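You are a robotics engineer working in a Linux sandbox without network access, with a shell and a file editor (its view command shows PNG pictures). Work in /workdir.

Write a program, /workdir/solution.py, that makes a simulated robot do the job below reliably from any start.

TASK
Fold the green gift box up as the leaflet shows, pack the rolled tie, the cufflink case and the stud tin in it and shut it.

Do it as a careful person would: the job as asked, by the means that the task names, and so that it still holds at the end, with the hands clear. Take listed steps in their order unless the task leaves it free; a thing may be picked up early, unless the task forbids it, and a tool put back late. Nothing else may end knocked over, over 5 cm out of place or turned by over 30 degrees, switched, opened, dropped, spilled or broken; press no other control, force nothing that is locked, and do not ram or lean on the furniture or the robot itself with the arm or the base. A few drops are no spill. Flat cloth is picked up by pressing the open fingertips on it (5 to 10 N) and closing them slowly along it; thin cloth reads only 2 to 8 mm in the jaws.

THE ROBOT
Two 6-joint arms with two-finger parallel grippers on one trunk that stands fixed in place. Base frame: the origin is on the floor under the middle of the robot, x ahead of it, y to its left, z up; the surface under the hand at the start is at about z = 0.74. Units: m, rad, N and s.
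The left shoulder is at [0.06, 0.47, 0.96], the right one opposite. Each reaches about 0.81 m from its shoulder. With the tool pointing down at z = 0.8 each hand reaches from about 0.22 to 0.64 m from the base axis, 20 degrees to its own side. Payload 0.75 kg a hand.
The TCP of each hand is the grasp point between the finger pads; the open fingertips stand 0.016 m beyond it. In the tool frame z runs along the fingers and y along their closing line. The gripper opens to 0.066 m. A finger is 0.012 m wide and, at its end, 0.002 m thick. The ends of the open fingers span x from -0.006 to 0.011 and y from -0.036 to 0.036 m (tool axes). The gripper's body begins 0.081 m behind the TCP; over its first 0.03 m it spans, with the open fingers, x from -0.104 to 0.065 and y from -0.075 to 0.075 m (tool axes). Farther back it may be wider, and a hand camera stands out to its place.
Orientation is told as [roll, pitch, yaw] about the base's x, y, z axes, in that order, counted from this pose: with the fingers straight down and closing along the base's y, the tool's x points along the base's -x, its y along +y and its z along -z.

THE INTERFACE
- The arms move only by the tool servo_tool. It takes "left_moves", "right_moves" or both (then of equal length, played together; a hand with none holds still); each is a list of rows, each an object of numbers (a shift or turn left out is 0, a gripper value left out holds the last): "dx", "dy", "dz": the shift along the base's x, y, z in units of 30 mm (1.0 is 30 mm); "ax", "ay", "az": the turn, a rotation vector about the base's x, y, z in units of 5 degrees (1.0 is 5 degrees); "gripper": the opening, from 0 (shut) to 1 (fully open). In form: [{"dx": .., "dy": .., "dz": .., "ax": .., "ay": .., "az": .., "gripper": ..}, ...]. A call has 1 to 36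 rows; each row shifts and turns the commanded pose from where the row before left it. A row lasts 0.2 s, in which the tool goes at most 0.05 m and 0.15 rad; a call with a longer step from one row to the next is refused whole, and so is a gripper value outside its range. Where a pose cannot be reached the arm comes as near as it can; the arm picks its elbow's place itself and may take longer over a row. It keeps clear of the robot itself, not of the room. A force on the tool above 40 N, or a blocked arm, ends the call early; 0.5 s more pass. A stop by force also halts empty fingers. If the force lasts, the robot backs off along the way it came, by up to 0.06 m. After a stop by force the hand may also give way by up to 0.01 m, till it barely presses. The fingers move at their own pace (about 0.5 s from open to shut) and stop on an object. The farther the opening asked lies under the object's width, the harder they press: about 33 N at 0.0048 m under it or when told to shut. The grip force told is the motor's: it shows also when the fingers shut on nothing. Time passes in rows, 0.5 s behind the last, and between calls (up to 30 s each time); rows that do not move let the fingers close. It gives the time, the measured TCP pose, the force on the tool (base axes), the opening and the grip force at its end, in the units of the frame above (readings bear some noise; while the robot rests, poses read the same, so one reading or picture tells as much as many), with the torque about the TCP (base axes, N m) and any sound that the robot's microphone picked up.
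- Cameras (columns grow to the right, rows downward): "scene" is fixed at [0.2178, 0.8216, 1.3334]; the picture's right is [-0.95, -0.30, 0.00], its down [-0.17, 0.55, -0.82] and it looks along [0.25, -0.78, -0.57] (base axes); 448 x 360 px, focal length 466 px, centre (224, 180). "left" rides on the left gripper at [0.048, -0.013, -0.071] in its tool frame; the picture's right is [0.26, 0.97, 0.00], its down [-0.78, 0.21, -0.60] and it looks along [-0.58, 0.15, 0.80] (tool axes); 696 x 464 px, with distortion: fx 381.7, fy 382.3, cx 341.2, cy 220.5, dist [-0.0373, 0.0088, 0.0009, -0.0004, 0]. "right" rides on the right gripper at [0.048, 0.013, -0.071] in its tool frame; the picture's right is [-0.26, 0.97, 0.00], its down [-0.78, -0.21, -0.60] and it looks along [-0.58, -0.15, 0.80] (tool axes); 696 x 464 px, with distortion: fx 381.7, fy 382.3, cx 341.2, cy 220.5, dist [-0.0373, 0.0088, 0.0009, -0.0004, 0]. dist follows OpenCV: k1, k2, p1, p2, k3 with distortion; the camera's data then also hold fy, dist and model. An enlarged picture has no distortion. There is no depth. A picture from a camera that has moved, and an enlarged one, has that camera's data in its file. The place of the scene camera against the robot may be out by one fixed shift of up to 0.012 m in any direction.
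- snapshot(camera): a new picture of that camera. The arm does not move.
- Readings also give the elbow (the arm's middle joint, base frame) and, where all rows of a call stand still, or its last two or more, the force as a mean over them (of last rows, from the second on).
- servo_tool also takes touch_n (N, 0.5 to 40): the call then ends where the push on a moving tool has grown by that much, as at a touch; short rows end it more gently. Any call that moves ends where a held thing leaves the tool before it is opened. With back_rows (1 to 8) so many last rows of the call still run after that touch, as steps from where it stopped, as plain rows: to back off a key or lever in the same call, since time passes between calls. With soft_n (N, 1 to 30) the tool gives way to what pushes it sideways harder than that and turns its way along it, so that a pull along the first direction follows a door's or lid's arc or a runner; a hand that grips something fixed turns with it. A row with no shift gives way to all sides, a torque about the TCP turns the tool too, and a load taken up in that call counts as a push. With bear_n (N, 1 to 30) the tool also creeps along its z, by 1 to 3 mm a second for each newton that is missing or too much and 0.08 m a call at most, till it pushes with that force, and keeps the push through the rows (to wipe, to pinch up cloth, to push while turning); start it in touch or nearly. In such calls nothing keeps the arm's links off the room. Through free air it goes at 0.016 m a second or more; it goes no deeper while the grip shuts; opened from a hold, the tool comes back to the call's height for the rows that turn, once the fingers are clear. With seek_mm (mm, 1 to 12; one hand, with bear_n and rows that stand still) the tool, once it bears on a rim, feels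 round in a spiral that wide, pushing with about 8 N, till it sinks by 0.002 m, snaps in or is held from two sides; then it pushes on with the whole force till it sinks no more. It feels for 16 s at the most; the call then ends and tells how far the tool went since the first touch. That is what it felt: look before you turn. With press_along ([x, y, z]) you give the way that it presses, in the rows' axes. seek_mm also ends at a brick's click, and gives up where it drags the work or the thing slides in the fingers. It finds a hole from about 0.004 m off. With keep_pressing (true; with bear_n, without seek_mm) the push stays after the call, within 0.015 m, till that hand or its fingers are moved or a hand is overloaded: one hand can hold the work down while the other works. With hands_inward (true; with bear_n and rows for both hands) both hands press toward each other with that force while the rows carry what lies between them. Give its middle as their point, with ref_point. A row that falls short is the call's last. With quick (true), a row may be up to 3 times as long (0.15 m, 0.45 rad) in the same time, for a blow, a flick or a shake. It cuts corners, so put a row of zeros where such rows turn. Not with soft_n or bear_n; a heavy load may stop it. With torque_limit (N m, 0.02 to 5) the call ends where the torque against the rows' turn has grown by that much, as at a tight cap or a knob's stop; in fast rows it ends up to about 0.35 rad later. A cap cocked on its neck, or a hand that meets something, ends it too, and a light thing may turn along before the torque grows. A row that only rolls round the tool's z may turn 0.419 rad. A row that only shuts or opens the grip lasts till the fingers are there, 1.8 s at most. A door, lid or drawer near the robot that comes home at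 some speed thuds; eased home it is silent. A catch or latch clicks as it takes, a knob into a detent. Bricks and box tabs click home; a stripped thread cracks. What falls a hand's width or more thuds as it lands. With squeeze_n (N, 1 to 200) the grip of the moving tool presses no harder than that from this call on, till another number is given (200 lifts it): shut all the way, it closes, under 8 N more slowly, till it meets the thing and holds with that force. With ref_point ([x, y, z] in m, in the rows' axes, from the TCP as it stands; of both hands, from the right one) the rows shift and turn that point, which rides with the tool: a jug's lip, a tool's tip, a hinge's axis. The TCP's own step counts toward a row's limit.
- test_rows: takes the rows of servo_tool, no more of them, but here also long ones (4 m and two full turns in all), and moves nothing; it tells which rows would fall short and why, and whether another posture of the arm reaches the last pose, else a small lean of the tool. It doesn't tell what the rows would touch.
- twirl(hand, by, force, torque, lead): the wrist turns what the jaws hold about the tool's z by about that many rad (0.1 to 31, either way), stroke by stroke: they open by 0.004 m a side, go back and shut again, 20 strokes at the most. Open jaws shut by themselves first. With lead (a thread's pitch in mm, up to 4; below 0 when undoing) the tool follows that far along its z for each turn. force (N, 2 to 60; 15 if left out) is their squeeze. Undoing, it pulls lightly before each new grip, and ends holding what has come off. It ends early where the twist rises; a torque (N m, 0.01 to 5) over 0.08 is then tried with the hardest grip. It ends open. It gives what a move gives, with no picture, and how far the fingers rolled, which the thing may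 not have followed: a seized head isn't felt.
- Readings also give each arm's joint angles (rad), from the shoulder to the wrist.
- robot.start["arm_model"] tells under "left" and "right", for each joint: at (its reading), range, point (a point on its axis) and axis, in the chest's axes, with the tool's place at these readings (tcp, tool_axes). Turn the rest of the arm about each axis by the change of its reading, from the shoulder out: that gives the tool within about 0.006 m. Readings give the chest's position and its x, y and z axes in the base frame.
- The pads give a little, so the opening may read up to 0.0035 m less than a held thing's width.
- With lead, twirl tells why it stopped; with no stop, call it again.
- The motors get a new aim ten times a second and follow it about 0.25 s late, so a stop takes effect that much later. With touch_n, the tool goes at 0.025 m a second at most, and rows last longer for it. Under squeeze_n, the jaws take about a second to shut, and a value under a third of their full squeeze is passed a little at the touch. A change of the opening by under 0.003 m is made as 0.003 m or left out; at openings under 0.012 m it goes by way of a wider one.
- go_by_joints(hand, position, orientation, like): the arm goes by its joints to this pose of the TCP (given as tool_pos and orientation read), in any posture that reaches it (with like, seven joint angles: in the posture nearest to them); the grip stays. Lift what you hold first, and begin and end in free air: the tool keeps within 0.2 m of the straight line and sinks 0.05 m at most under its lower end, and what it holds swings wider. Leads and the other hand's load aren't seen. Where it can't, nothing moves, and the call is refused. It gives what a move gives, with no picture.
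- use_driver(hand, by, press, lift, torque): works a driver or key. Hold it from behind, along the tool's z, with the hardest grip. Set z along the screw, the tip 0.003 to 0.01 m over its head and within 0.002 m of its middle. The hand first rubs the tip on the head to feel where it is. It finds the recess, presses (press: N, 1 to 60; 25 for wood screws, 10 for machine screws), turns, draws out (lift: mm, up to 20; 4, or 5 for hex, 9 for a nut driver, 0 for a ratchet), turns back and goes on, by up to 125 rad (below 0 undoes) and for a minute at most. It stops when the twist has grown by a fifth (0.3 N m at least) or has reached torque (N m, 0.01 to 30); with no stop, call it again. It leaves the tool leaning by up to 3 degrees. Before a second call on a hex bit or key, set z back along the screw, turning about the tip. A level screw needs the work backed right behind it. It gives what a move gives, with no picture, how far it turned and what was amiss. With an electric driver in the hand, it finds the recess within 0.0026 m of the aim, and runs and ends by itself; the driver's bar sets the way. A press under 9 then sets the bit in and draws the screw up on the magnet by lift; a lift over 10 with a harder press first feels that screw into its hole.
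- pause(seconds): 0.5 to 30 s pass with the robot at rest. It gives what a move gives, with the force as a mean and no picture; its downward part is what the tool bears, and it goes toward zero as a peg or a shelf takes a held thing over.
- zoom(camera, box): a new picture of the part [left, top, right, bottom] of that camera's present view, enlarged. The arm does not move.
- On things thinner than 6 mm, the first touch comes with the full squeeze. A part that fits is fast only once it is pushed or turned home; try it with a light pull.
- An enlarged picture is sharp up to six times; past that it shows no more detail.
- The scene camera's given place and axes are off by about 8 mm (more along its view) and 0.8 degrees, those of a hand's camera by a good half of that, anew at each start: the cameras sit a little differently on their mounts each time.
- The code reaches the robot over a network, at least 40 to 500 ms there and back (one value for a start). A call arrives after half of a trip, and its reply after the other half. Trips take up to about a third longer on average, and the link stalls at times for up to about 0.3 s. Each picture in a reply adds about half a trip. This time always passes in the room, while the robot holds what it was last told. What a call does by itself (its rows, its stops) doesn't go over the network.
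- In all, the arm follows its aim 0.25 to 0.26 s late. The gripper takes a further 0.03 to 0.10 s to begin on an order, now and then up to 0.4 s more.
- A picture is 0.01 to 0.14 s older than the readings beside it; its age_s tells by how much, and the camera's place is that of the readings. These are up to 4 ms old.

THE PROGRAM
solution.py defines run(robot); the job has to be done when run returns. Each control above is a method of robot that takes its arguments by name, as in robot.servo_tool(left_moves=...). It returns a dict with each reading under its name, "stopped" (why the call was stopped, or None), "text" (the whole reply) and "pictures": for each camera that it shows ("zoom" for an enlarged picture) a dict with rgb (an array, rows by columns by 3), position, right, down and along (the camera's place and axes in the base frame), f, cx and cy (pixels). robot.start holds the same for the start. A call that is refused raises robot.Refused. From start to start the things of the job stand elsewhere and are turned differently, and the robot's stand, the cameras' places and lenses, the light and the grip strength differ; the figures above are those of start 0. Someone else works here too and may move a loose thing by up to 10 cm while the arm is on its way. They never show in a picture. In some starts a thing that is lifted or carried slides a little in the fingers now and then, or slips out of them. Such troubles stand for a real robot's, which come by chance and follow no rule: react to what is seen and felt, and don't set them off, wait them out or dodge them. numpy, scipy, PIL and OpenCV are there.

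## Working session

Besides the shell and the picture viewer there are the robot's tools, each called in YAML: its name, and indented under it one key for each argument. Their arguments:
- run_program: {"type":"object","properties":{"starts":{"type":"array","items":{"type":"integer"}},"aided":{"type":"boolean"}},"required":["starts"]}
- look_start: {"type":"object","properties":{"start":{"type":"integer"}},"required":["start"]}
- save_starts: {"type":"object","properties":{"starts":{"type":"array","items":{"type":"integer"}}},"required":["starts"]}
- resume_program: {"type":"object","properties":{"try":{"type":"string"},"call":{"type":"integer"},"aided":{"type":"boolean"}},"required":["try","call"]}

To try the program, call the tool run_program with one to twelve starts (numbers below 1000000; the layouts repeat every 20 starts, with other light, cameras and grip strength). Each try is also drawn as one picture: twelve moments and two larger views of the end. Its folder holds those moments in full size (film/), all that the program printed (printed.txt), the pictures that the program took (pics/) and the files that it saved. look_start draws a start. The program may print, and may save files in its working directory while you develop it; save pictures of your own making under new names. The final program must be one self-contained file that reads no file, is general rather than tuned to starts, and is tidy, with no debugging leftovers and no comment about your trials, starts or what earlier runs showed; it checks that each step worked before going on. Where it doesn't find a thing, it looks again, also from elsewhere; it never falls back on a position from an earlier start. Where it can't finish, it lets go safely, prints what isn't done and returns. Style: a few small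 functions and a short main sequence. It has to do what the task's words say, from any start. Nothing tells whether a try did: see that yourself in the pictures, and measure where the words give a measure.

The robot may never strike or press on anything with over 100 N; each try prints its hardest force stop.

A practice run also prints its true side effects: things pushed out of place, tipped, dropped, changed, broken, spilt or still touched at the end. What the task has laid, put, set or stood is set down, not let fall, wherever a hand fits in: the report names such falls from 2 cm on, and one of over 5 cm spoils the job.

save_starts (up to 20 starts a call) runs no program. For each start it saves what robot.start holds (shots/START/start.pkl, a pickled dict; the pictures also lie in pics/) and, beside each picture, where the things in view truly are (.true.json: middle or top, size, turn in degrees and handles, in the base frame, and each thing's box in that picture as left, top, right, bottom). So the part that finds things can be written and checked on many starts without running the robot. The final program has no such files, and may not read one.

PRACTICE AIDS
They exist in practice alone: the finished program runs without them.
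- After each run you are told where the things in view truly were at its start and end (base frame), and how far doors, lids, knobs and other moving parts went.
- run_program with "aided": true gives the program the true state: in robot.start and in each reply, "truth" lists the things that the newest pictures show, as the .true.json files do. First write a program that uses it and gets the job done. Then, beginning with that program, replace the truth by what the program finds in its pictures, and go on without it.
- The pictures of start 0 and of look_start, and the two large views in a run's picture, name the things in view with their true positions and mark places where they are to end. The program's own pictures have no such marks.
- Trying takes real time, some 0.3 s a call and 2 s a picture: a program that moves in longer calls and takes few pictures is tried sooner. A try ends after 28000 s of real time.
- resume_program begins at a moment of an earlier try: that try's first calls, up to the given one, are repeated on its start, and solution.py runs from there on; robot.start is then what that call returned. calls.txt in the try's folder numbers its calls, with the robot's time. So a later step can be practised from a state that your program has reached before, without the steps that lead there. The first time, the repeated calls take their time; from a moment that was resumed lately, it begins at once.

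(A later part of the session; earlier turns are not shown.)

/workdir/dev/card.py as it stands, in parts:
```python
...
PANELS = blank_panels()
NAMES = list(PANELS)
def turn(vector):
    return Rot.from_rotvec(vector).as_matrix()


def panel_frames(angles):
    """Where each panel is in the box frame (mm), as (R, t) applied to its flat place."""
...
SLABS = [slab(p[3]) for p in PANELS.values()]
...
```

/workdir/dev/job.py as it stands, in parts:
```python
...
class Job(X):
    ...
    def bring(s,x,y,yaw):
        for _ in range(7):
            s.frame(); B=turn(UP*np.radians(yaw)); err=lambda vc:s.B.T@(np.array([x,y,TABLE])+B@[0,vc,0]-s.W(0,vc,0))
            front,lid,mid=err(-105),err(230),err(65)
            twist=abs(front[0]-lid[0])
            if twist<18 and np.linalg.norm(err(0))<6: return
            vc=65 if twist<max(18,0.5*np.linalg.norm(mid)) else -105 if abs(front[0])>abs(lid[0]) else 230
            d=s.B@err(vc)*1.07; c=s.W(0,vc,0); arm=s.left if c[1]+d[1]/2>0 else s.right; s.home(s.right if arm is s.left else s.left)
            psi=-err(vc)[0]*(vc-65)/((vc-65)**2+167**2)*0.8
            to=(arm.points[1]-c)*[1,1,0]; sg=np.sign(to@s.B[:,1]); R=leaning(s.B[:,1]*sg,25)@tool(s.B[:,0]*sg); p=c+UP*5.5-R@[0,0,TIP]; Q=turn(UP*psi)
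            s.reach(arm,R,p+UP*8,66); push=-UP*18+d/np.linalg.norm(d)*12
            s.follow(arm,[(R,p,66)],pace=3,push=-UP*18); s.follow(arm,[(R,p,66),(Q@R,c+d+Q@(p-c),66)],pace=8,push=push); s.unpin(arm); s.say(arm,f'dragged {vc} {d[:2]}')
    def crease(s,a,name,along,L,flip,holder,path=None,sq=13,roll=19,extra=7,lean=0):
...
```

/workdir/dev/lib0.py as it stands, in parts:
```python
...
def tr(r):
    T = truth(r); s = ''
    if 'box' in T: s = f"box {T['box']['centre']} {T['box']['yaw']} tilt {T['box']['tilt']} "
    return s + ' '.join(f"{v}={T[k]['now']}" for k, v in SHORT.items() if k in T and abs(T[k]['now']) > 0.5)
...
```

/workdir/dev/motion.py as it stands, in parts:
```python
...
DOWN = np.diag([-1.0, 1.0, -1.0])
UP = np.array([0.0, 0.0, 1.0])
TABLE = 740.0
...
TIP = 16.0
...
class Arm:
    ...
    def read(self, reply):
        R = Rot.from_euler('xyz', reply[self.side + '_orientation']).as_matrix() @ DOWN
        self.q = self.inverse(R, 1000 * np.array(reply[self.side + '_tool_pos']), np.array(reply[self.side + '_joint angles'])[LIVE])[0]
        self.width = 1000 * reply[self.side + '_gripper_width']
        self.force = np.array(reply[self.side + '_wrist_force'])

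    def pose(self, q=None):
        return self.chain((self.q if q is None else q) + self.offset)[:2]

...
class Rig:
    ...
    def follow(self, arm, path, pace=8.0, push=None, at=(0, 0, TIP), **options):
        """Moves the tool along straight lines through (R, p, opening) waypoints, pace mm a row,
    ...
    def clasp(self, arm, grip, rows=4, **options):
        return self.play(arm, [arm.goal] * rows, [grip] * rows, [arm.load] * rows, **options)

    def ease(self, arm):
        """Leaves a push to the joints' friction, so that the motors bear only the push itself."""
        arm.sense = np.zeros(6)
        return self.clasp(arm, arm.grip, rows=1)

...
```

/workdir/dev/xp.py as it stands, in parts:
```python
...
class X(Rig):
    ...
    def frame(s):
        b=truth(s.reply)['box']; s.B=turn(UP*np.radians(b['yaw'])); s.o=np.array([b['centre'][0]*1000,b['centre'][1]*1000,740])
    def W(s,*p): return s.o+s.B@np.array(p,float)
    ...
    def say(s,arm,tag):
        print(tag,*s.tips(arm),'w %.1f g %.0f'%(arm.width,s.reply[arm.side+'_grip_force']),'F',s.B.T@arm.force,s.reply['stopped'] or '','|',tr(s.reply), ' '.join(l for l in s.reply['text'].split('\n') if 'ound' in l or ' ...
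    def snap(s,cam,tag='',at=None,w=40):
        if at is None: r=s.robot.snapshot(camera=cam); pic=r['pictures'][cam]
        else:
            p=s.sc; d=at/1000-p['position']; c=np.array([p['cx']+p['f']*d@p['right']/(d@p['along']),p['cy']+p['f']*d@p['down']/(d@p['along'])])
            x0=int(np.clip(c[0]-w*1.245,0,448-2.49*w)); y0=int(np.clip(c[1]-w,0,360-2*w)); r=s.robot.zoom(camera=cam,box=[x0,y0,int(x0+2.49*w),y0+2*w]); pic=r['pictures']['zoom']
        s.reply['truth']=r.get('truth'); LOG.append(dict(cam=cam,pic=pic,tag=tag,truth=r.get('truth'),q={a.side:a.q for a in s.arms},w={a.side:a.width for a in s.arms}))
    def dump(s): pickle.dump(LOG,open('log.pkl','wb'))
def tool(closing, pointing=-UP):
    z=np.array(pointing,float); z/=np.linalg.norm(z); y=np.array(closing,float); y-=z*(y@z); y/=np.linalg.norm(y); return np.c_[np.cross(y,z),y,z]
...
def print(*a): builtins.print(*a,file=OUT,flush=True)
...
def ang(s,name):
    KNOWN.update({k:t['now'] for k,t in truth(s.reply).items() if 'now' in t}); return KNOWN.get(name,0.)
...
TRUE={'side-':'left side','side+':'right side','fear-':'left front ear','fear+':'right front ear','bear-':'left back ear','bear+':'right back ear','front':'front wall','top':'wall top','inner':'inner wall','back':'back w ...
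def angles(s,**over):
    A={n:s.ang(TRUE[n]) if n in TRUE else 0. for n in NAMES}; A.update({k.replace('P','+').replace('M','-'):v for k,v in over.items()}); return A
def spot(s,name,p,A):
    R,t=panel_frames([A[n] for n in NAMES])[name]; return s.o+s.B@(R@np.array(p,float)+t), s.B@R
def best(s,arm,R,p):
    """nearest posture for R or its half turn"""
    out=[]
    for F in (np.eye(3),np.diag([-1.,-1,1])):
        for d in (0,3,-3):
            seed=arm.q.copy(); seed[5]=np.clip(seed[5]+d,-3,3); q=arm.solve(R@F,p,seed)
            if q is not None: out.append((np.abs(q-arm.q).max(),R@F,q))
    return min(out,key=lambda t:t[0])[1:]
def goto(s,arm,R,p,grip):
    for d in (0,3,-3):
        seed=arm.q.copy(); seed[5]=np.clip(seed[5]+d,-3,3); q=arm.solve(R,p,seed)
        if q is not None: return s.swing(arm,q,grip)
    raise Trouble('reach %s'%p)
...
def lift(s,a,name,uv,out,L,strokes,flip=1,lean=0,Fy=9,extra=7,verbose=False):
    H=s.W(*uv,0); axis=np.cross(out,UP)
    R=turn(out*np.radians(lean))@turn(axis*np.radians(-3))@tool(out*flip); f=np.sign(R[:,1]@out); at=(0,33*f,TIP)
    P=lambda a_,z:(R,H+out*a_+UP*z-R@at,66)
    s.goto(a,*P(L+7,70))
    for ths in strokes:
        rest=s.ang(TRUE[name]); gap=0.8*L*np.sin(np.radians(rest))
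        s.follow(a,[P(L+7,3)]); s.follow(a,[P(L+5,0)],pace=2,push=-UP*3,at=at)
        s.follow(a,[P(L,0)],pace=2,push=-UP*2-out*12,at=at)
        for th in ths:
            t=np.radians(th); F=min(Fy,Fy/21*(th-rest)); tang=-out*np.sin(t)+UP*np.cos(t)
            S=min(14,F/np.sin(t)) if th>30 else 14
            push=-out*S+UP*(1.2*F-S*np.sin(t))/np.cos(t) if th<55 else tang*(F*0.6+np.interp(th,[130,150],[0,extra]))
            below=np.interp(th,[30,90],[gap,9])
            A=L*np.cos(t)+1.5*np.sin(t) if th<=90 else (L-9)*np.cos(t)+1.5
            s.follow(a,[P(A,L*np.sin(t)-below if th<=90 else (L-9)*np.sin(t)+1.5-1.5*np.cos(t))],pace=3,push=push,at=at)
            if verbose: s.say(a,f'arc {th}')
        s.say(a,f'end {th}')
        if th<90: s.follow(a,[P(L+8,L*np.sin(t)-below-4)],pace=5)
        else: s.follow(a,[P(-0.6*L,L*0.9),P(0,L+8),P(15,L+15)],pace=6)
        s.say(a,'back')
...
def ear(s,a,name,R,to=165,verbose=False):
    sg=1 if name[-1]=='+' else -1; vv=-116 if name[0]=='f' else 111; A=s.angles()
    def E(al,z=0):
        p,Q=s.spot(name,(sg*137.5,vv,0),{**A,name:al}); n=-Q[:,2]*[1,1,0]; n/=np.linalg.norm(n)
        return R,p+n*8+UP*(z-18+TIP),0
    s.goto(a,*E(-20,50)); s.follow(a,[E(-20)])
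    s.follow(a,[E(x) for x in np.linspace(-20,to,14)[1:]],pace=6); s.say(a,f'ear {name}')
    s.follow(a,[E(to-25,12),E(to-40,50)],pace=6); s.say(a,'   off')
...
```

View /workdir/start0/pics/000_scene.png

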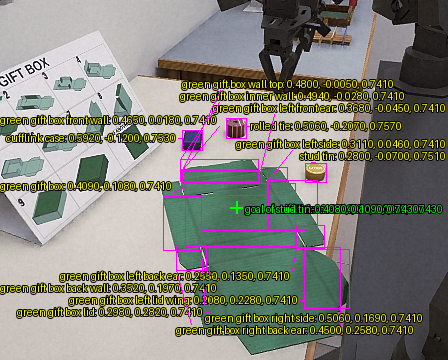

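```bash
cd /workdir; ls runs/031_start18 runs/031_start18/pics | head -30; cut -c1-220 runs/031_start18/out.txt; cut -c1-150 runs/031_start18/calls.txt | sed -n '1,12p;40,60p'
```

```text
runs/031_start18:
calls.txt
film
film.png
log.pkl
out.txt
pics
printed.txt
solution.py

runs/031_start18/pics:
000_left.json
000_left.png
000_right.json
000_right.png
000_scene.json
000_scene.png
063_zoom.json
063_zoom.png
127_zoom.json
127_zoom.png
dragged 230 [-127.1   42.7] [-168.6  235.4   36.1] [-105.3  254.    36.8] w 66.0 g 0 F [-0.3 -2.4 -6.9]  | box [0.338, 0.037, 0.742] 1.0 tilt 0  
dragged 65 [-18.    3.2] [-54.2  71.7  36.2] [11.8 70.7 35.5] w 66.0 g 0 F [-1.5 -0.3 -6.6]  | box [0.321, 0.039, 0.742] 1.0 tilt 0  
pin [ -0.5 -37.5   7.8] [ -0.5 -37.5   7.8] w 0.0 g 15 F [-4.2 -9.2 26.9]  | box [0.321, 0.039, 0.741] 1.0 tilt 0  
down [147.   57.9  -0.8] [81.2 57.4  2.2] w 65.8 g 0 F [10.4 -5.1 26. ]  | box [0.321, 0.039, 0.741] 1.0 tilt 0  
squeezed [139.4  57.9  -0.6] [82.9 57.3  2.2] w 56.5 g 12 F [14.2 -7.8 11.9]  | box [0.321, 0.039, 0.741] 1.0 tilt 0  
rolled [130.8  59.9  17.1] [90.4 59.7  2.9] w 42.8 g 0 F [ 9.9 -7.6  7.7]  | box [0.32, 0.039, 0.741] 2.0 tilt 0 RS=9.0 
back [143.2  54.6   2.5] [77.3 54.3  5.9] w 66.0 g 0 F [-11.4  11.3   2.6]  | box [0.319, 0.039, 0.741] 2.0 tilt 0 RS=6.0 
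arc 30 [130.6  56.2  16.2] [64.8 55.4 21. ] w 66.0 g 0 F [19.9 -7.5 -6.5]  | box [0.319, 0.04, 0.741] 2.0 tilt 0 RS=26.8 
arc 50 [122.   56.1  28.8] [56.2 55.3 33. ] w 66.0 g 0 F [19.  -7.9 -2.8]  | box [0.319, 0.04, 0.741] 2.0 tilt 0 RS=45.5 
arc 90 [92.3 53.8 38.8] [26.4 53.8 42.6] w 66.0 g 0 F [13.4 -9.6 -2.5]  | box [0.319, 0.04, 0.741] 2.0 tilt 0 RS=86.0 
arc 135 [61.6 53.3 28.2] [-4.3 53.3 32.2] w 66.0 g 0 F [ 9.7 -6.9  8.8]  | box [0.319, 0.04, 0.741] 2.0 tilt 0 RS=136.0 RFe=-1.9 RBe=-1.9 
arc 150 [57.5 53.2 24. ] [-8.4 52.7 27.6] w 66.0 g 1 F [11.3 -6.9 14.8]  | box [0.319, 0.04, 0.741] 2.0 tilt 0 RS=144.3 RFe=-20.2 RBe=-20.2 
arc 165 [54.8 53.2 19.7] [-11.1  52.8  22.8] w 66.0 g 0 F [ 6.3 -3.9 21. ]  | box [0.318, 0.04, 0.741] 2.0 tilt 0 RS=151.9 RFe=-45.4 RBe=-45.3 
off [103.7  53.6  64.2] [37.8 53.5 67.4] w 66.0 g 0 F [-10.1  10.4   0.7]  | box [0.319, 0.04, 0.741] 2.0 tilt 0 RS=83.3 RFe=-32.4 RBe=-32.4 
dragged 65 [54.3 -0.2] [20.5 61.9 31.9] [86.5 62.4 31.9] w 66.0 g 0 F [ 4.5 -5.6 -6.7]  | box [0.37, 0.03, 0.742] 2.0 tilt 0 RS=82.9 RFe=-32.4 RBe=-32.4 
dragged 65 [-1.5 10.5] [-36.7  81.   32.7] [29.3 80.1 32.2] w 66.0 g 0 F [ 6.5 -6.2 -5.6]  | box [0.372, 0.038, 0.742] 3.0 tilt 0 RS=82.8 RFe=-32.4 RBe=-32.4 
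pin [ -1.7 -37.4   7.8] [ -1.7 -37.4   7.8] w 0.0 g 15 F [-1.8 -4.  24.7]  | box [0.372, 0.038, 0.741] 3.0 tilt 0 RS=82.8 RFe=-32.4 RBe=-32.4 
down [-78.4  52.3   5.1] [-144.3   52.3    1.5] w 66.0 g 0 F [ 0.3 -0.3  2.5]  | box [0.372, 0.038, 0.741] 3.0 tilt 0 RS=82.8 RFe=-32.4 RBe=-32.4 
squeezed [-109.    51.1    2.3] [-124.4   51.4    1.8] w 15.4 g 6 F [-13.8   9.2   4.3]  | box [0.382, 0.036, 0.741] -3.0 tilt 0 RS=82.7 RFe=-32.4 RBe=-32.4 
rolled [-84.1  50.3   6.5] [-84.1  50.3   6.5] w 0.0 g 0 F [-7.2 10.4  2.7]  | box [0.385, 0.035, 0.741] -3.0 tilt 0 RS=82.7 RFe=-32.4 RBe=-32.4 
back [-70.1  37.3  27.8] [-135.7   37.5   22.4] w 65.8 g 0 F [  4.1 -10.2  -3.9]  | box [0.385, 0.035, 0.741] -3.0 tilt 0 RS=82.7 RFe=-32.4 RBe=-32.4 
arc 30 [-47.6  57.   35.4] [-113.2   56.4   29.9] w 65.8 g 0 F [-1.1  2.5 -6.1]  | box [0.385, 0.035, 0.741] -3.0 tilt 0 RS=82.7 RFe=-32.4 RBe=-32.4 
arc 50 [-42.3  57.1  42.2] [-107.9   56.5   37.4] w 65.8 g 0 F [-1.8  1.  -6.3]  | box [0.385, 0.035, 0.741] -3.0 tilt 0 RS=82.7 RFe=-32.4 RBe=-32.4 
arc 90 [-18.   56.9  44.8] [-83.7  56.4  41. ] w 65.8 g 0 F [-5.2  9.1  1.2]  | box [0.385, 0.035, 0.741] -3.0 tilt 0 RS=82.7 RFe=-32.4 
arc 135 [ 7.6 60.  29.3] [-58.2  59.4  25.9] w 65.8 g 0 F [-6.3  9.   3.2]  | box [0.385, 0.035, 0.741] -3.0 tilt 0 RS=82.7 RFe=-32.4 RBe=-32.4 
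arc 150 [14.3 64.5 14.6] [-51.4  64.4  11.1] w 65.8 g 0 F [-6.4  8.   3.8]  | box [0.385, 0.035, 0.741] -3.0 tilt 0 RS=82.7 RFe=-32.4 RBe=-32.4 
arc 165 [13.6 64.5  5.3] [-52.3  64.7   2.6] w 66.0 g 1 F [-9.1 14.8 11.2]  | box [0.385, 0.035, 0.741] -3.0 tilt 0 RS=82.7 RFe=-32.4 RBe=-32.4 
off [-35.1  54.3  66. ] [-100.8   54.6   62.7] w 65.8 g 0 F [  6.3 -11.3  -2.5]  | box [0.385, 0.035, 0.741] -3.0 tilt 0 RS=82.7 RFe=-32.4 RBe=-32.4 
1 1.5 s servo_tool
2 9.5 s servo_tool
3 11.3 s servo_tool
4 13.5 s servo_tool
5 15.1 s servo_tool
6 20.0 s servo_tool
7 21.8 s servo_tool
8 23.1 s servo_tool
9 24.1 s servo_tool
10 26.1 s servo_tool
11 28.3 s servo_tool
12 30.5 s servo_tool
40 86.8 s servo_tool
41 88.4 s servo_tool
42 89.8 s servo_tool
43 91.2 s servo_tool
44 92.6 s servo_tool
45 94.1 s servo_tool
46 95.5 s servo_tool
47 98.7 s servo_tool
48 99.0 s zoom
49 101.3 s servo_tool
50 102.9 s servo_tool
51 105.1 s servo_tool
52 108.3 s servo_tool
53 109.3 s servo_tool
54 110.9 s servo_tool
55 118.9 s servo_tool
56 122.5 s servo_tool
57 124.9 s servo_tool
58 126.6 s servo_tool
59 129.4 s servo_tool
60 131.0 s servo_tool
```

```bash
cd /workdir; cat > dev/clear.py <<'E'
"""dev: clearances of the hands (point clouds)"""
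import numpy as np
from scipy.spatial import cKDTree
from card import PANELS, NAMES, panel_frames, SLABS
def box(x0,x1,y0,y1,s0,s1,d=7):
    g=[np.linspace(a,b,int(abs(b-a)/d)+2) for a,b in ((x0,x1),(y0,y1),(16-s0,16-s1))]
    P=np.stack(np.meshgrid(*g),-1).reshape(-1,3); return P[((P==P.min(0))|(P==P.max(0))).any(1)]
BODY={'rail':box(-20,20,-75,75,90,112),'cam':box(20,65,-22,22,90,110),'d405':box(-104,-50,-21,21,113,147),'body':box(-35,35,-35,35,112,230,10)}
def cloud(w,s0=0):
    F=[]
    for s in np.arange(s0,88,6.):
        k=min(s,68)/68
        for x in np.linspace(-5.5-21.5*k,5.5+24.5*k,5):
            for y in (w/2+5*(s>62),w/2+1.5+23*min(s,55)/55): F+=[(x,y,16-s),(x,-y,16-s)]
    parts={'finger':np.array(F),**BODY}
    return np.vstack(list(parts.values())),np.concatenate([[k]*len(v) for k,v in parts.items()])
def card_gap(P,angles,skip=()):
    fr=panel_frames([angles.get(n,0) for n in NAMES]); best=(1e9,'',0)
    for n,(N,off) in zip(NAMES,SLABS):
        if n in skip: continue
        R,t=fr[n]; d=(((P-t)@R)@N.T-off).max(1); i=d.argmin()
        if d[i]<best[0]: best=(d[i],n,i)
    return best
def report(poses,o,B,angles,skip=()):
    """poses: side -> (R,p,w)"""
    out={}; W={}
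    for side,(R,p,w) in poses.items():
        P,L=cloud(w,42); P=P@R.T+p; W[side]=P,L
        d,n,i=card_gap((P-o)@B,angles,skip); out[side[0]+'-card']=(d,f'{L[i]}/{n}')
        d=np.maximum(P[:,0]-180,P[:,2]-833); i=d.argmin(); out[side[0]+'-plate']=(d[i],L[i])
        foot=np.where(P[:,1]>-95,np.minimum(488+0.21*(P[:,1]+85),np.where(P[:,1]>50,512-0.05*(P[:,1]-60),1e3)),1e3)
        d=foot+0.6*(P[:,2]-740)-P[:,0]; i=d.argmin(); out[side[0]+'-leaf']=(d[i],L[i])
    d,j=cKDTree(W['left'][0]).query(W['right'][0]); i=d.argmin(); out['hands']=(d[i],f"{W['left'][1][j[i]]}/{W['right'][1][i]}")
    return out
E
cat > dev/fold.py <<'E'
"""aided physics development of the whole job, second edition"""
from xp import *
import clear
U,V=np.eye(3)[:2]
def unit(a): a=np.array(a,float); return a/np.linalg.norm(a)
def leaning(way,deg): return turn(np.cross(UP,unit(way))*np.radians(deg))
def rad(d): return np.radians(d)
class Job(X):
    near={}; skip=()
    def play(s,arm,joints,grips,*a,**k):
        A=s.angles(); other=s.other(arm)
        for q,g in list(zip(joints,grips))[::-3]:
            for key,(d,what) in clear.report({arm.side:(*arm.pose(q),g),other.side:(*other.pose(),other.width)},s.o,s.B,A,s.skip).items():
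                if d<s.near.get(key,(20,))[0]: s.near[key]=(d,what)
        ok=X.play(s,arm,joints,grips,*a,**k); s.calls+=(len(joints)-1)//36+1; return ok
    calls=0
    def note(s,tag):
        print(f'== {tag} t={s.reply["time"]}',tr(s.reply),'|',' '.join(f'{k} {d:.0f} {w};' for k,(d,w) in s.near.items())); s.near={}; s.skip=()
    def other(s,arm): return s.left if arm is s.right else s.right
    def look(s): s.frame()
    def home(s,arm):
        sg=1 if arm is s.left else -1; s.reach(arm,DOWN,np.array([300,sg*300,1000.]),arm.grip)
    def reach(s,arm,R,p,grip,high=130):
        R0,p0=arm.pose(arm.goal)
        if p0[2]<TABLE+high-10: s.follow(arm,[(R0,np.r_[p0[:2],TABLE+high],arm.grip)],pace=20)
        s.goto(arm,R,np.r_[p[:2],max(TABLE+high,p[2])],grip)
        if p[2]<TABLE+high: s.follow(arm,[(R,p,grip)],pace=15)
    def pin(s,arm,uv,N=20,lean=25,z=3,way=None):
        c=s.W(*uv,z+1.5); to=(arm.points[1]-c)*[1,1,0] if way is None else way
        R=leaning(to,lean)@tool(np.cross(UP,-to)); p=c-R@[0,0,TIP]
        s.reach(arm,R,p+UP*8,0); s.follow(arm,[(R,p,0)],pace=3,push=-UP*N,squeeze_n=10); s.ease(arm)
    def unpin(s,arm):
        R,p=arm.pose(); s.follow(arm,[(R,p,arm.grip)],pace=3); s.follow(arm,[(R,p+UP*30,arm.grip)],pace=10)
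    def bring(s,x,y,yaw,ends=(-105,230)):
        for _ in range(7):
            s.look(); B=turn(UP*rad(yaw)); err=lambda vc:s.B.T@(np.array([x,y,TABLE])+B@[0,vc,0]-s.W(0,vc,0))
            front,lid,mid=err(ends[0]),err(ends[1]),err(55)
            twist=abs(front[0]-lid[0])
            if twist<18 and abs(err(0)[0])<5 and abs(err(0)[1])<12: return s.note('brought')
            vc=55 if twist<max(18,0.5*np.linalg.norm(mid)) else ends[0] if abs(front[0])>abs(lid[0]) else ends[1]
            d=s.B@err(vc)*1.07; c=s.W(0,vc,0); arm=s.left if c[1]+d[1]/2>0 else s.right; s.home(s.other(arm))
            psi=-err(vc)[0]*(vc-65)/((vc-65)**2+167**2)*0.8
            to=(arm.points[1]-c)*[1,1,0]; sg=np.sign(to@s.B[:,1]); R=leaning(s.B[:,1]*sg,15)@tool(s.B[:,0]*sg); p=c+UP*4.5-R@[0,0,TIP]; Q=turn(UP*psi)
            s.reach(arm,R,p+UP*8,66); push=-UP*18+unit(d)*12
            s.follow(arm,[(R,p,66)],pace=3,push=-UP*18); s.follow(arm,[(R,p,66),(Q@R,c+d+Q@(p-c),66)],pace=8,push=push); s.unpin(arm); s.note(f'dragged {vc} {d[:2]}')
    def crease(s,a,name,along,L,to,pin,lean=25,sq=13,roll=19,extra=7,verbose=False):
        s.look(); _,pt,way,_=PANELS[name]; out=s.B@[*way,0]; H=s.W(*(np.array(pt)+np.abs(way[::-1])*along),0); axis=np.cross(out,UP)
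        R0=tool(out); R0=R0 if R0[:,0]@(s.W(*pin,0)-H)>0 else tool(-out); f=np.sign(R0[:,1]@out); inner=L+5-66
        def P(phi,w,z=3,grip=None):
            R=turn(axis*rad(phi))@R0; return R,H+out*inner+UP*z-R@[0,-f*w/2,TIP],w if grip is None else grip
        s.home(s.other(a)); s.reach(a,*P(-3,66,z=25)); s.pin(s.other(a),pin,lean=lean); s.note('pinned')
        s.follow(a,[P(-3,66,z=6)]); N=18
        s.follow(a,[P(-3,66)],pace=3,push=-UP*N,at=(0,-f*12,TIP)); s.say(a,'down')
        s.follow(a,[P(-3,61,grip=0)],pace=30,push=-UP*N,at=(0,-f*12,TIP),squeeze_n=sq); s.clasp(a,0); s.say(a,'squeezed')
        s.follow(a,[P(roll,a.width-1,grip=0)],pace=4,push=-UP*N,at=(0,-f*30,TIP)); s.say(a,'rolled')
        s.follow(a,[P(roll,66)],pace=30,push=-UP*N,at=(0,-f*30,TIP)); s.follow(a,[P(roll,66,z=6),P(-3,66,z=6)],pace=8); s.say(a,'back')
        R=P(-3,66)[0]; at=(0,33*f,TIP); T=lambda a_,z:(R,H+out*a_+UP*z-R@at,66)
        s.follow(a,[T(L+3,0)],pace=2,push=-UP*3,at=at)
        rest=s.ang(TRUE[name]); gap=L*np.sin(rad(rest))
        s.follow(a,[T(L,0)],pace=2,push=-UP*2-out*10,at=at)
        for th in [t for t in (20,30,40,50,60,75,90,105,120,135,150,165) if t<to-5]+[to]:
            t=rad(th); tang=-out*np.sin(t)+UP*np.cos(t)
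            push=-out*np.interp(th,[35,75],[12,6])+UP*np.interp(th,[30,60],[3,0]) if th<=90 else tang*np.interp(th,[130,150],[6,6+extra])
            below=np.interp(th,[30,90],[gap,9])
            s.follow(a,[T(L*np.cos(t)+1.5*np.sin(t),L*np.sin(t)-below) if th<=90 else T((L-9)*np.cos(t)+1.5*np.sin(t),(L-9)*np.sin(t)+1.5-1.5*np.cos(t))],pace=4,push=push,at=at)
            if th in (30,90,to) or verbose: s.say(a,f'arc {th}')
        s.follow(a,[T(-0.7*L,L*0.8),T(-0.3*L,L+8),T(10,L+15)],pace=7); s.unpin(s.other(a)); s.note(name)
    def ear(s,name,to=165,pin=None,lean=25):
        s.look(); sg=1 if name[-1]=='+' else -1; front=name[0]=='f'; vv=-116 if front else 111; A=s.angles(); a=s.right if front else s.left; e=-1 if front else 1
        R=tool(s.B[:,1])
        def E(al,z=0):
            p,Q=s.spot(name,(sg*137.5,vv,0),{**A,name:al}); n=unit(-Q[:,2]*[1,1,0])
            return R,p+n*8+UP*(z-18+TIP),0
        s.reach(a,*E(A[name]-20,0))
        if pin: s.pin(s.other(a),pin,lean=lean)
        s.follow(a,[E(x) for x in np.linspace(A[name]-20,to,14)[1:]],pace=6); s.say(a,f'ear {name}')
        s.follow(a,[E(to-25,12),E(to-40,50)],pace=6); s.note(name)
E
cat > solution.py <<'E'
import sys; sys.path.insert(0,'/workdir/dev')
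from fold import *
def run(robot):
    r=Job(robot); L,R=r.left,r.right
    r.bring(320,50,0); r.crease(L,'side+',55,48,143,(0,-45),extra=2)
    r.bring(382,60,5); r.crease(R,'side-',-55,48,143,(20,50),extra=2); r.snap('scene','',r.W(0,0,0),70)
    r.dump()
E
```

```text
(no output)
```

run_program:
  starts: [18]
  aided: true

```text
start 18: the program crashed; ended at 73 s after 31 calls; force stops 1, the hardest at 40 N; side effects: gift box is still touched; gift box right side is still touched; picture: runs/033_start18/film.png
truly, at the start (base frame, m): green gift box middle [0.387, 0.006, 0.741], turned -13.0 degrees; rolled tie middle [0.572, -0.323, 0.757], turned 171.0 degrees; green gift box inside top [0.387, 0.007, 0.743], turned -13.0 degrees; cufflink case middle [0.317, -0.36, 0.753], turned 135.0 degrees; stud tin middle [0.565, -0.128, 0.751], turned -126.0 degrees; green gift box left side middle [0.274, 0.033, 0.741], turned to 0.0 degrees (shut 90.0, open 0.0); green gift box left front ear middle [0.25, -0.072, 0.741], turned to -0.0 degrees (shut 90.0, open 0.0); green gift box left back ear middle [0.299, 0.135, 0.741], turned to 0.0 degrees (shut 90.0, open 0.0); green gift box inner wall middle [0.35, -0.15, 0.741], turned to 0.0 degrees (shut 90.0, open 0.0); green gift box front wall middle [0.362, -0.097, 0.741], turned to -0.0 degrees (shut 90.0, open 0.0); green gift box back wall middle [0.411, 0.109, 0.741], turned to -0.0 degrees (shut 90.0, open 0.0); green gift box wall top middle [0.356, -0.124, 0.741], turned to -0.0 degrees (shut 90.0, open 0.0); green gift box right side middle [0.499, -0.021, 0.741], turned to 0.0 degrees (shut 90.0, open 0.0); green gift box left lid wing middle [0.333, 0.234, 0.741], turned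 to 0.0 degrees (shut 90.0, open 0.0); green gift box right front ear middle [0.474, -0.125, 0.741], turned to -0.0 degrees (shut 90.0, open 0.0); green gift box lid middle [0.434, 0.207, 0.741], turned to 0.0 degrees (shut 90.0, open 0.0)
truly, at the end (base frame, m): green gift box middle [0.312, 0.046, 0.741], turned 4.0 degrees; rolled tie middle [0.572, -0.323, 0.757], turned 171.0 degrees; green gift box inside top [0.312, 0.048, 0.743], turned 4.0 degrees; cufflink case middle [0.317, -0.36, 0.753], turned 135.0 degrees; stud tin middle [0.565, -0.128, 0.751], turned -126.0 degrees; green gift box front wall middle [0.32, -0.059, 0.742], turned to 0.6 degrees (shut 90.0, open 0.0); green gift box right back ear middle [0.42, 0.159, 0.744], turned to 0.1 degrees (shut 90.0, open 0.0); green gift box right side middle [0.428, 0.054, 0.744], turned to 5.1 degrees (shut 90.0, open 0.0); green gift box wall top middle [0.322, -0.087, 0.742], turned to 0.0 degrees (shut 90.0, open 0.0); green gift box inner wall middle [0.324, -0.113, 0.742], turned to -0.0 degrees (shut 90.0, open 0.0); green gift box left side middle [0.197, 0.038, 0.742], turned to 0.1 degrees (shut 90.0, open 0.0); green gift box right front ear middle [0.435, -0.053, 0.744], turned to 0.0 degrees (shut 90.0, open 0.0); green gift box back wall middle [0.305, 0.152, 0.742], turned to 0.0 degrees (shut 90.0, open 0.0); green gift box right lid wing middle [0.403, 0.262, 0.742], turned to 0.1 degrees (shut 90.0, open 0.0); green gift box lid middle [0.298, 0.252, 0.742], turned to -0.0 degrees (shut 90.0, open 0.0); green gift box left back ear middle [0.19, 0.143, 0.742], turned to 0.1 degrees (shut 90.0, open 0.0)
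truly, parts that move: green gift box left side turns from 90 (shut) to 0 (open) degrees: 0 at the start, 0 to 0.1 on the way, 0.1 at the end; green gift box left front ear turns from 90 (shut) to 0 (open) degrees: -0 at the start, -0 to -0 on the way, 0 at the end; green gift box left back ear turns from 90 (shut) to 0 (open) degrees: 0 at the start, 0 to 0.1 on the way, 0.1 at the end; green gift box inner wall turns from 90 (shut) to 0 (open) degrees: 0 at the start, 0 to 0 on the way, -0 at the end; green gift box front wall turns from 90 (shut) to 0 (open) degrees: -0 at the start, -0 to 0.6 on the way, 0.6 at the end; green gift box back wall turns from 90 (shut) to 0 (open) degrees: -0 at the start, -0 to -0 on the way, 0 at the end; green gift box wall top turns from 90 (shut) to 0 (open) degrees: -0 at the start, -0 to -0 on the way, 0 at the end; green gift box right side turns from 90 (shut) to 0 (open) degrees: 0 at the start, 0 to 6.3 on the way, 5.1 at the end
Traceback (most recent call last):
  File "solution.py", line 5, in run
    r.bring(320,50,0); r.crease(L,'side+',55,48,143,(0,-45),extra=2)
                       ~~~~~~~~^^^^^^^^^^^^^^^^^^^^^^^^^^^^^^^^^^^^^
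  File "/workdir/dev/fold.py", line 56, in crease
    s.follow(a,[P(roll,66)],pace=30,push=-UP*N,at=(0,-f*30,TIP)); s.follow(a,[P(roll,66,z=6),P(-3,66,z=6)],pace=8); s.say(a,'back')
    ~~~~~~~~^^^^^^^^^^^^^^^^^^^^^^^^^^^^^^^^^^^^^^^^^^^^^^^^^^^^
  File "/workdir/dev/motion.py", line 129, in follow
    return self.play(arm, joints[1:], grips[1:], loads[1:], **options)
           ~~~~~~~~~^^^^^^^^^^^^^^^^^^^^^^^^^^^^^^^^^^^^^^^^^^^^^^^^^^
  File "/workdir/dev/fold.py", line 15, in play
    ok=X.play(s,arm,joints,grips,*a,**k); s.calls+=(len(joints)-1)//36+1; return ok
  File "/workdir/dev/xp.py", line 90, in play
    if not ok and not k.get('touch_n'): s.say(a[0],'STOP'); s.dump(); raise Trouble(s.reply['stopped'])
                                                                      ^^^^^^^^^^^^^^^^^^^^^^^^^^^^^^^^^
motion.Trouble: stopped in row 2 (right hand): the force on the tool passed its limit at 40 N (the readings are from after the stop); the commanded pose is now the measured one
```

```bash
cd /workdir; cut -c1-230 runs/033*/out.txt; tail -2 runs/033*/calls.txt
```

```text
== dragged 230 [-127.1   53.4] t=23.0 box [0.329, 0.053, 0.742] 2.0 tilt 0  | 
== dragged 55 [-7.6 -3.2] t=37.4 box [0.319, 0.045, 0.742] 2.0 tilt 0  | 
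== brought t=37.4 box [0.319, 0.045, 0.742] 2.0 tilt 0  | 
== pinned t=61.5 box [0.319, 0.045, 0.741] 2.0 tilt 0  | 
down [144.1  56.   -0.9] [79.2 56.2  2.1] w 65.0 g 0 F [ 7.7 -8.4 28.6]  | box [0.319, 0.045, 0.741] 2.0 tilt 0  
squeezed [139.4  56.4  -0.3] [80.2 56.6  2.3] w 59.2 g 11 F [10.5 -7.7 13.4]  | box [0.319, 0.045, 0.741] 2.0 tilt 0  
rolled [105.9  57.9   7.7] [92.2 58.   3.1] w 14.4 g 0 F [ 3.3 -4.3  2.9]  | box [0.318, 0.045, 0.741] 2.0 tilt 0 RS=6.3 
STOP [145.6  61.9  24.7] [85.3 61.5  2.7] w 64.2 g 0 F [11.1 -8.1  4.4] stopped in row 2 (right hand): the force on the tool passed its limit at 40 N (the readings are from after the stop); the commanded pose is now the measured o
30 71.5 s servo_tool
31 72.6 s servo_tool
```

```bash
cd /workdir; cat >> dev/fold.py <<'E'
    def edge(s,name,along,facing):
        s.look(); _,pt,way,_=PANELS[name]; out=s.B@[*way,0]; H=s.W(*(np.array(pt)+np.abs(way[::-1])*along),0)
        R0=tool(out); R0=R0 if R0[:,0]@facing<0 else tool(-out)
        return out,H,np.cross(out,UP),R0,np.sign(R0[:,1]@out)
    def nick(s,a,name,along,L,facing,N=19,f0=5,f=14,A=8,roll=21,dphi=0,verbose=False):
        out,H,axis,R0,g=s.edge(name,along,facing); inner=L+4-66
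        def P(phi,w,dz=0,grip=None):
            R=turn(axis*rad(phi+dphi))@R0; z=max(3,-w*np.sin(rad(phi)))
            return R,H+out*(inner+(66-w)*0.7)+UP*(z+dz)-R@[0,-g*w/2,TIP],w if grip is None else grip
        say=lambda t:s.say(a,t) if verbose else 0
        s.reach(a,*P(-5.5,66,8))
        s.follow(a,[P(-5.5,66)],pace=3,push=-UP*N,at=(0,g*33,TIP)); say('down')
        s.clasp(a,0,squeeze_n=f0); say('squeezed')
        s.follow(a,[P(0,62,grip=0)],pace=1.2,push=-UP*N-out*A/2,at=(0,-g*31,TIP)); say('landed'); w=a.width
        s.follow(a,[P(0,w,grip=0)],pace=30,push=-UP*N-out*A,at=(0,-g*31,TIP),squeeze_n=f); say('firm')
        for phi in ((7,14,roll) if verbose else (roll,)):
            s.follow(a,[P(phi,w-phi/20,grip=0)],pace=3,push=-UP*N-out*A,at=(0,-g*31,TIP)); say('rolled')
        top=s.ang(TRUE[name]); w2=a.width
        s.follow(a,[P(4,w,grip=0)],pace=6,push=-UP*8,at=(0,-g*31,TIP),squeeze_n=3); s.clasp(a,66,rows=2); s.follow(a,[P(4,66,30)],pace=10); 
        print('NICK',name,dict(N=N,f0=f0,f=f,A=A,dphi=dphi),'w %.1f %.1f'%(w,w2),'top',top,'rest',s.ang(TRUE[name]),tr(s.reply)[:34])
E
cat > solution.py <<'E'
import sys; sys.path.insert(0,'/workdir/dev')
from fold import *
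def run(robot):
    r=Job(robot); L,R=r.left,r.right
    r.bring(320,50,0); r.home(R); r.nick(L,'side+',55,48,V,verbose=True)
    r.bring(382,60,5); r.home(L); r.nick(R,'side-',-55,48,-V,verbose=True)
    r.bring(375,-80,0); r.home(R); r.nick(L,'wing-',235,39.9,V,dphi=1.5)
    r.bring(350,-80,0); r.home(R); r.nick(L,'wing+',235,39.9,V,dphi=-1.5)
    r.nick(L,'flap',0,39.4,U); r.note('end')
    r.dump()
E
```

```text
(no output)
```

run_program:
  starts: [18]
  aided: true

```text
start 18: the program crashed; ended at 137 s after 54 calls; force stops 1, the hardest at 40 N; side effects: none; picture: runs/034_start18/film.png
truly, at the start (base frame, m): green gift box middle [0.387, 0.006, 0.741], turned -13.0 degrees; rolled tie middle [0.572, -0.323, 0.757], turned 171.0 degrees; green gift box inside top [0.387, 0.007, 0.743], turned -13.0 degrees; cufflink case middle [0.317, -0.36, 0.753], turned 135.0 degrees; stud tin middle [0.565, -0.128, 0.751], turned -126.0 degrees; green gift box left side middle [0.274, 0.033, 0.741], turned to 0.0 degrees (shut 90.0, open 0.0); green gift box left front ear middle [0.25, -0.072, 0.741], turned to -0.0 degrees (shut 90.0, open 0.0); green gift box left back ear middle [0.299, 0.135, 0.741], turned to 0.0 degrees (shut 90.0, open 0.0); green gift box inner wall middle [0.35, -0.15, 0.741], turned to 0.0 degrees (shut 90.0, open 0.0); green gift box front wall middle [0.362, -0.097, 0.741], turned to -0.0 degrees (shut 90.0, open 0.0); green gift box back wall middle [0.411, 0.109, 0.741], turned to -0.0 degrees (shut 90.0, open 0.0); green gift box wall top middle [0.356, -0.124, 0.741], turned to -0.0 degrees (shut 90.0, open 0.0); green gift box right side middle [0.499, -0.021, 0.741], turned to 0.0 degrees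 (shut 90.0, open 0.0); green gift box left lid wing middle [0.333, 0.234, 0.741], turned to 0.0 degrees (shut 90.0, open 0.0); green gift box right front ear middle [0.474, -0.125, 0.741], turned to -0.0 degrees (shut 90.0, open 0.0); green gift box lid middle [0.434, 0.207, 0.741], turned to 0.0 degrees (shut 90.0, open 0.0)
truly, at the end (base frame, m): green gift box middle [0.383, 0.059, 0.742], turned 5.0 degrees; rolled tie middle [0.572, -0.323, 0.757], turned 171.0 degrees; green gift box inside top [0.383, 0.061, 0.743], turned 5.0 degrees; cufflink case middle [0.317, -0.36, 0.753], turned 135.0 degrees; stud tin middle [0.565, -0.128, 0.751], turned -126.0 degrees; green gift box left front ear middle [0.277, -0.057, 0.742], turned to 0.1 degrees (shut 90.0, open 0.0); green gift box left side middle [0.268, 0.05, 0.742], turned to 0.1 degrees (shut 90.0, open 0.0); green gift box front wall middle [0.392, -0.046, 0.742], turned to 0.2 degrees (shut 90.0, open 0.0); green gift box wall top middle [0.395, -0.073, 0.742], turned to -0.0 degrees (shut 90.0, open 0.0); green gift box inner wall middle [0.397, -0.1, 0.742], turned to -0.0 degrees (shut 90.0, open 0.0); green gift box left back ear middle [0.26, 0.154, 0.742], turned to 0.0 degrees (shut 90.0, open 0.0); green gift box back wall middle [0.375, 0.165, 0.742], turned to 0.0 degrees (shut 90.0, open 0.0); green gift box right front ear middle [0.508, -0.038, 0.742], turned to 0.0 degrees (shut 90.0, open 0.0); green gift box right side middle [0.499, 0.069, 0.742], turned to 0.0 degrees (shut 90.0, open 0.0); green gift box left lid wing middle [0.261, 0.259, 0.742], turned to 0.1 degrees (shut 90.0, open 0.0); green gift box lid middle [0.366, 0.265, 0.742], turned to -0.0 degrees (shut 90.0, open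 0.0)
truly, parts that move: green gift box left side turns from 90 (shut) to 0 (open) degrees: 0 at the start, 0 to 0.1 on the way, 0.1 at the end; green gift box left front ear turns from 90 (shut) to 0 (open) degrees: -0 at the start, -0 to 0.1 on the way, 0.1 at the end; green gift box left back ear turns from 90 (shut) to 0 (open) degrees: 0 at the start, 0 to 0.1 on the way, 0 at the end; green gift box inner wall turns from 90 (shut) to 0 (open) degrees: 0 at the start, 0 to 0 on the way, -0 at the end; green gift box front wall turns from 90 (shut) to 0 (open) degrees: -0 at the start, -0 to 0.2 on the way, 0.2 at the end; green gift box back wall turns from 90 (shut) to 0 (open) degrees: -0 at the start, -0 to 0.2 on the way, 0 at the end; green gift box wall top turns from 90 (shut) to 0 (open) degrees: -0 at the start, -0 to -0 on the way, -0 at the end; green gift box right side turns from 90 (shut) to 0 (open) degrees: 0 at the start, -0.1 to 0.1 on the way, 0 at the end
Traceback (most recent call last):
  File "solution.py", line 6, in run
    r.bring(382,60,5); r.home(L); r.nick(R,'side-',-55,48,-V,verbose=True)
                                  ~~~~~~^^^^^^^^^^^^^^^^^^^^^^^^^^^^^^^^^^
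  File "/workdir/dev/fold.py", line 90, in nick
    s.clasp(a,0,squeeze_n=f0); say('squeezed')
    ~~~~~~~^^^^^^^^^^^^^^^^^^
  File "/workdir/dev/motion.py", line 132, in clasp
    return self.play(arm, [arm.goal] * rows, [grip] * rows, [arm.load] * rows, **options)
           ~~~~~~~~~^^^^^^^^^^^^^^^^^^^^^^^^^^^^^^^^^^^^^^^^^^^^^^^^^^^^^^^^^^^^^^^^^^^^^
  File "/workdir/dev/fold.py", line 15, in play
    ok=X.play(s,arm,joints,grips,*a,**k); s.calls+=(len(joints)-1)//36+1; return ok
  File "/workdir/dev/xp.py", line 90, in play
    if not ok and not k.get('touch_n'): s.say(a[0],'STOP'); s.dump(); raise Trouble(s.reply['stopped'])
                                                                      ^^^^^^^^^^^^^^^^^^^^^^^^^^^^^^^^^
motion.Trouble: stopped in row 1 (right hand): the force on the tool passed its limit at 40 N (the readings are from after the stop); the commanded pose is now the measured one
```

```bash
cd /workdir; cut -c1-230 runs/034*/out.txt; tail -1 runs/034*/calls.txt
```

```text
== dragged 230 [-127.1   53.4] t=23.1 box [0.326, 0.054, 0.742] 2.0 tilt 0  | 
== dragged 55 [-4.4 -4.2] t=37.2 box [0.321, 0.044, 0.742] 2.0 tilt 0  | 
== brought t=37.2 box [0.321, 0.044, 0.742] 2.0 tilt 0  | 
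down [139.3  57.7  -0.4] [76.3 57.2  6. ] w 63.3 g 0 F [-17.7  17.1  28.8]  | box [0.32, 0.044, 0.742] 2.0 tilt 0  
squeezed [139.   57.9  -0.4] [100.9  58.    2.5] w 38.2 g 4 F [ 1.   3.3 19.1]  | box [0.32, 0.044, 0.741] 2.0 tilt 0  
landed [122.9  58.7   2.5] [95.8 58.8  2.5] w 27.1 g 4 F [ 3.6  0.5 18.5]  | box [0.315, 0.043, 0.742] 3.0 tilt 0  
firm [116.5  56.9   2.3] [106.9  57.    2.4] w 9.6 g 6 F [-9.7 20.1 28.8]  | box [0.314, 0.042, 0.742] 3.0 tilt 0 RBe=0.7 
rolled [111.1  56.4   2.5] [111.1  56.4   2.5] w 0.0 g 1 F [ 7.9 -3.6 18.1]  | box [0.312, 0.042, 0.742] 3.0 tilt 0 RBe=0.7 
rolled [111.   56.3   2.4] [111.   56.3   2.4] w 0.0 g 2 F [ 9.5 -4.6 16.4]  | box [0.312, 0.042, 0.742] 3.0 tilt 0 RBe=0.7 
rolled [111.   56.5   2.3] [111.   56.5   2.3] w 0.0 g 1 F [ 9.1 -6.1 13.4]  | box [0.312, 0.042, 0.742] 3.0 tilt 0 RBe=0.7 
NICK side+ {'N': 19, 'f0': 5, 'f': 14, 'A': 8, 'dphi': 0} w 27.1 0.0 top -0.0 rest 0.0 box [0.298, 0.037, 0.742] 5.0 tilt
== dragged 55 [89.9 24.6] t=102.7 box [0.388, 0.052, 0.742] 5.0 tilt 0 RBe=0.7 | 
== dragged 55 [-6.4  8.6] t=116.3 box [0.383, 0.059, 0.742] 5.0 tilt 0 RBe=0.7 | 
== brought t=116.3 box [0.383, 0.059, 0.742] 5.0 tilt 0 RBe=0.7 | 
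down [-144.7  -61.    -0.3] [-79.2 -60.8   5.8] w 65.8 g 0 F [ -5.8 -12.7  29.4]  | box [0.383, 0.059, 0.742] 5.0 tilt 0  
STOP [-144.5  -60.8    0.3] [-91.2 -59.    4.8] w 53.6 g 2 F [-0.6 -0.7  4.8] stopped in row 1 (right hand): the force on the tool passed its limit at 40 N (the readings are from after the stop); the commanded pose is now the meas
54 136.6 s servo_tool
```

```bash
cd /workdir; python3 - <<'E'
import re
s=open('dev/fold.py').read()
s=s[:s.index('    def nick(')]
s=s.replace("ok=X.play(s,arm,joints,grips,*a,**k); s.calls","ok=X.play(s,arm,joints,grips,*a,**k); TRACE.append((arm.side,arm.q,arm.aim.copy(),arm.force,np.array(s.reply[arm.side+'_torque']),arm.load,arm.sense)); s.calls")
s=s.replace("class Job(X):","TRACE=[]\nclass Job(X):\n    def dump(s): X.dump(s); pickle.dump(TRACE,open('trace.pkl','wb'))")
s=s.replace("ok=X.play(s,arm,joints,grips,*a,**k)","ok=Rig.play(s,arm,joints,grips,*a,**k); ok or s.say(arm,'STOP')")
s+='''    def nick(s,a,name,along,L,facing,N=15,f0=5,f=13,roll=21,dphi=0,verbose=False):
        out,H,axis,R0,g=s.edge(name,along,facing)
        def P(phi,w,edge,dz=0,grip=None):
            R=turn(axis*rad(phi+dphi))@R0; z=max(3,-w*np.sin(rad(phi)))
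            return R,H+out*(edge-w)+UP*(z+dz)-R@[0,-g*w/2,TIP],w if grip is None else grip
        say=lambda t:s.say(a,t) if verbose else 0
        s.reach(a,*P(-5,66,L+6,8))
        s.follow(a,[P(-5,66,L+6)],pace=3,push=-UP*8,at=(0,g*33,TIP)); say('down')
        s.follow(a,[P(-5,66,L-4)],pace=2,push=-UP*8-out*8,at=(0,g*33,TIP)); say('dragged')
        s.follow(a,[P(0,64,L-8,grip=0)],pace=1.2,push=-UP*N-out*N*0.55,at=(0,-g*31,TIP),squeeze_n=f0) if not setattr(a,'grip',0) else 0; say('landed'); w=a.width
        s.follow(a,[P(0,w,L-9,grip=0)],pace=30,push=-UP*N-out*N*0.55,at=(0,-g*31,TIP),squeeze_n=f); say('firm')
        for phi in ((7,14,roll) if verbose else (roll,)):
            s.follow(a,[P(phi,w,L-9-phi/5,grip=0)],pace=3,push=-UP*N-out*N*0.55,at=(0,-g*31,TIP)); say('rolled')
        top=s.ang(TRUE[name]); w2=a.width
        s.follow(a,[P(4,w,L-13,grip=0)],pace=6,push=-UP*8,at=(0,-g*31,TIP),squeeze_n=5); s.follow(a,[P(4,w,L-13,grip=66)],pace=40); s.follow(a,[P(4,w,L-13,30,grip=66)],pace=10); 
        print('NICK',name,dict(N=N,f0=f0,f=f,dphi=dphi),'w %.1f %.1f'%(w,w2),'top',top,'rest',s.ang(TRUE[name]),tr(s.reply)[:34])
'''
open('dev/fold.py','w').write(s)
E
sed -i 's/r.bring(382,60,5)/r.bring(376,60,5)/; s/r.bring(375,-80,0)/r.bring(372,-80,0)/' solution.py
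```

```text
(no output)
```

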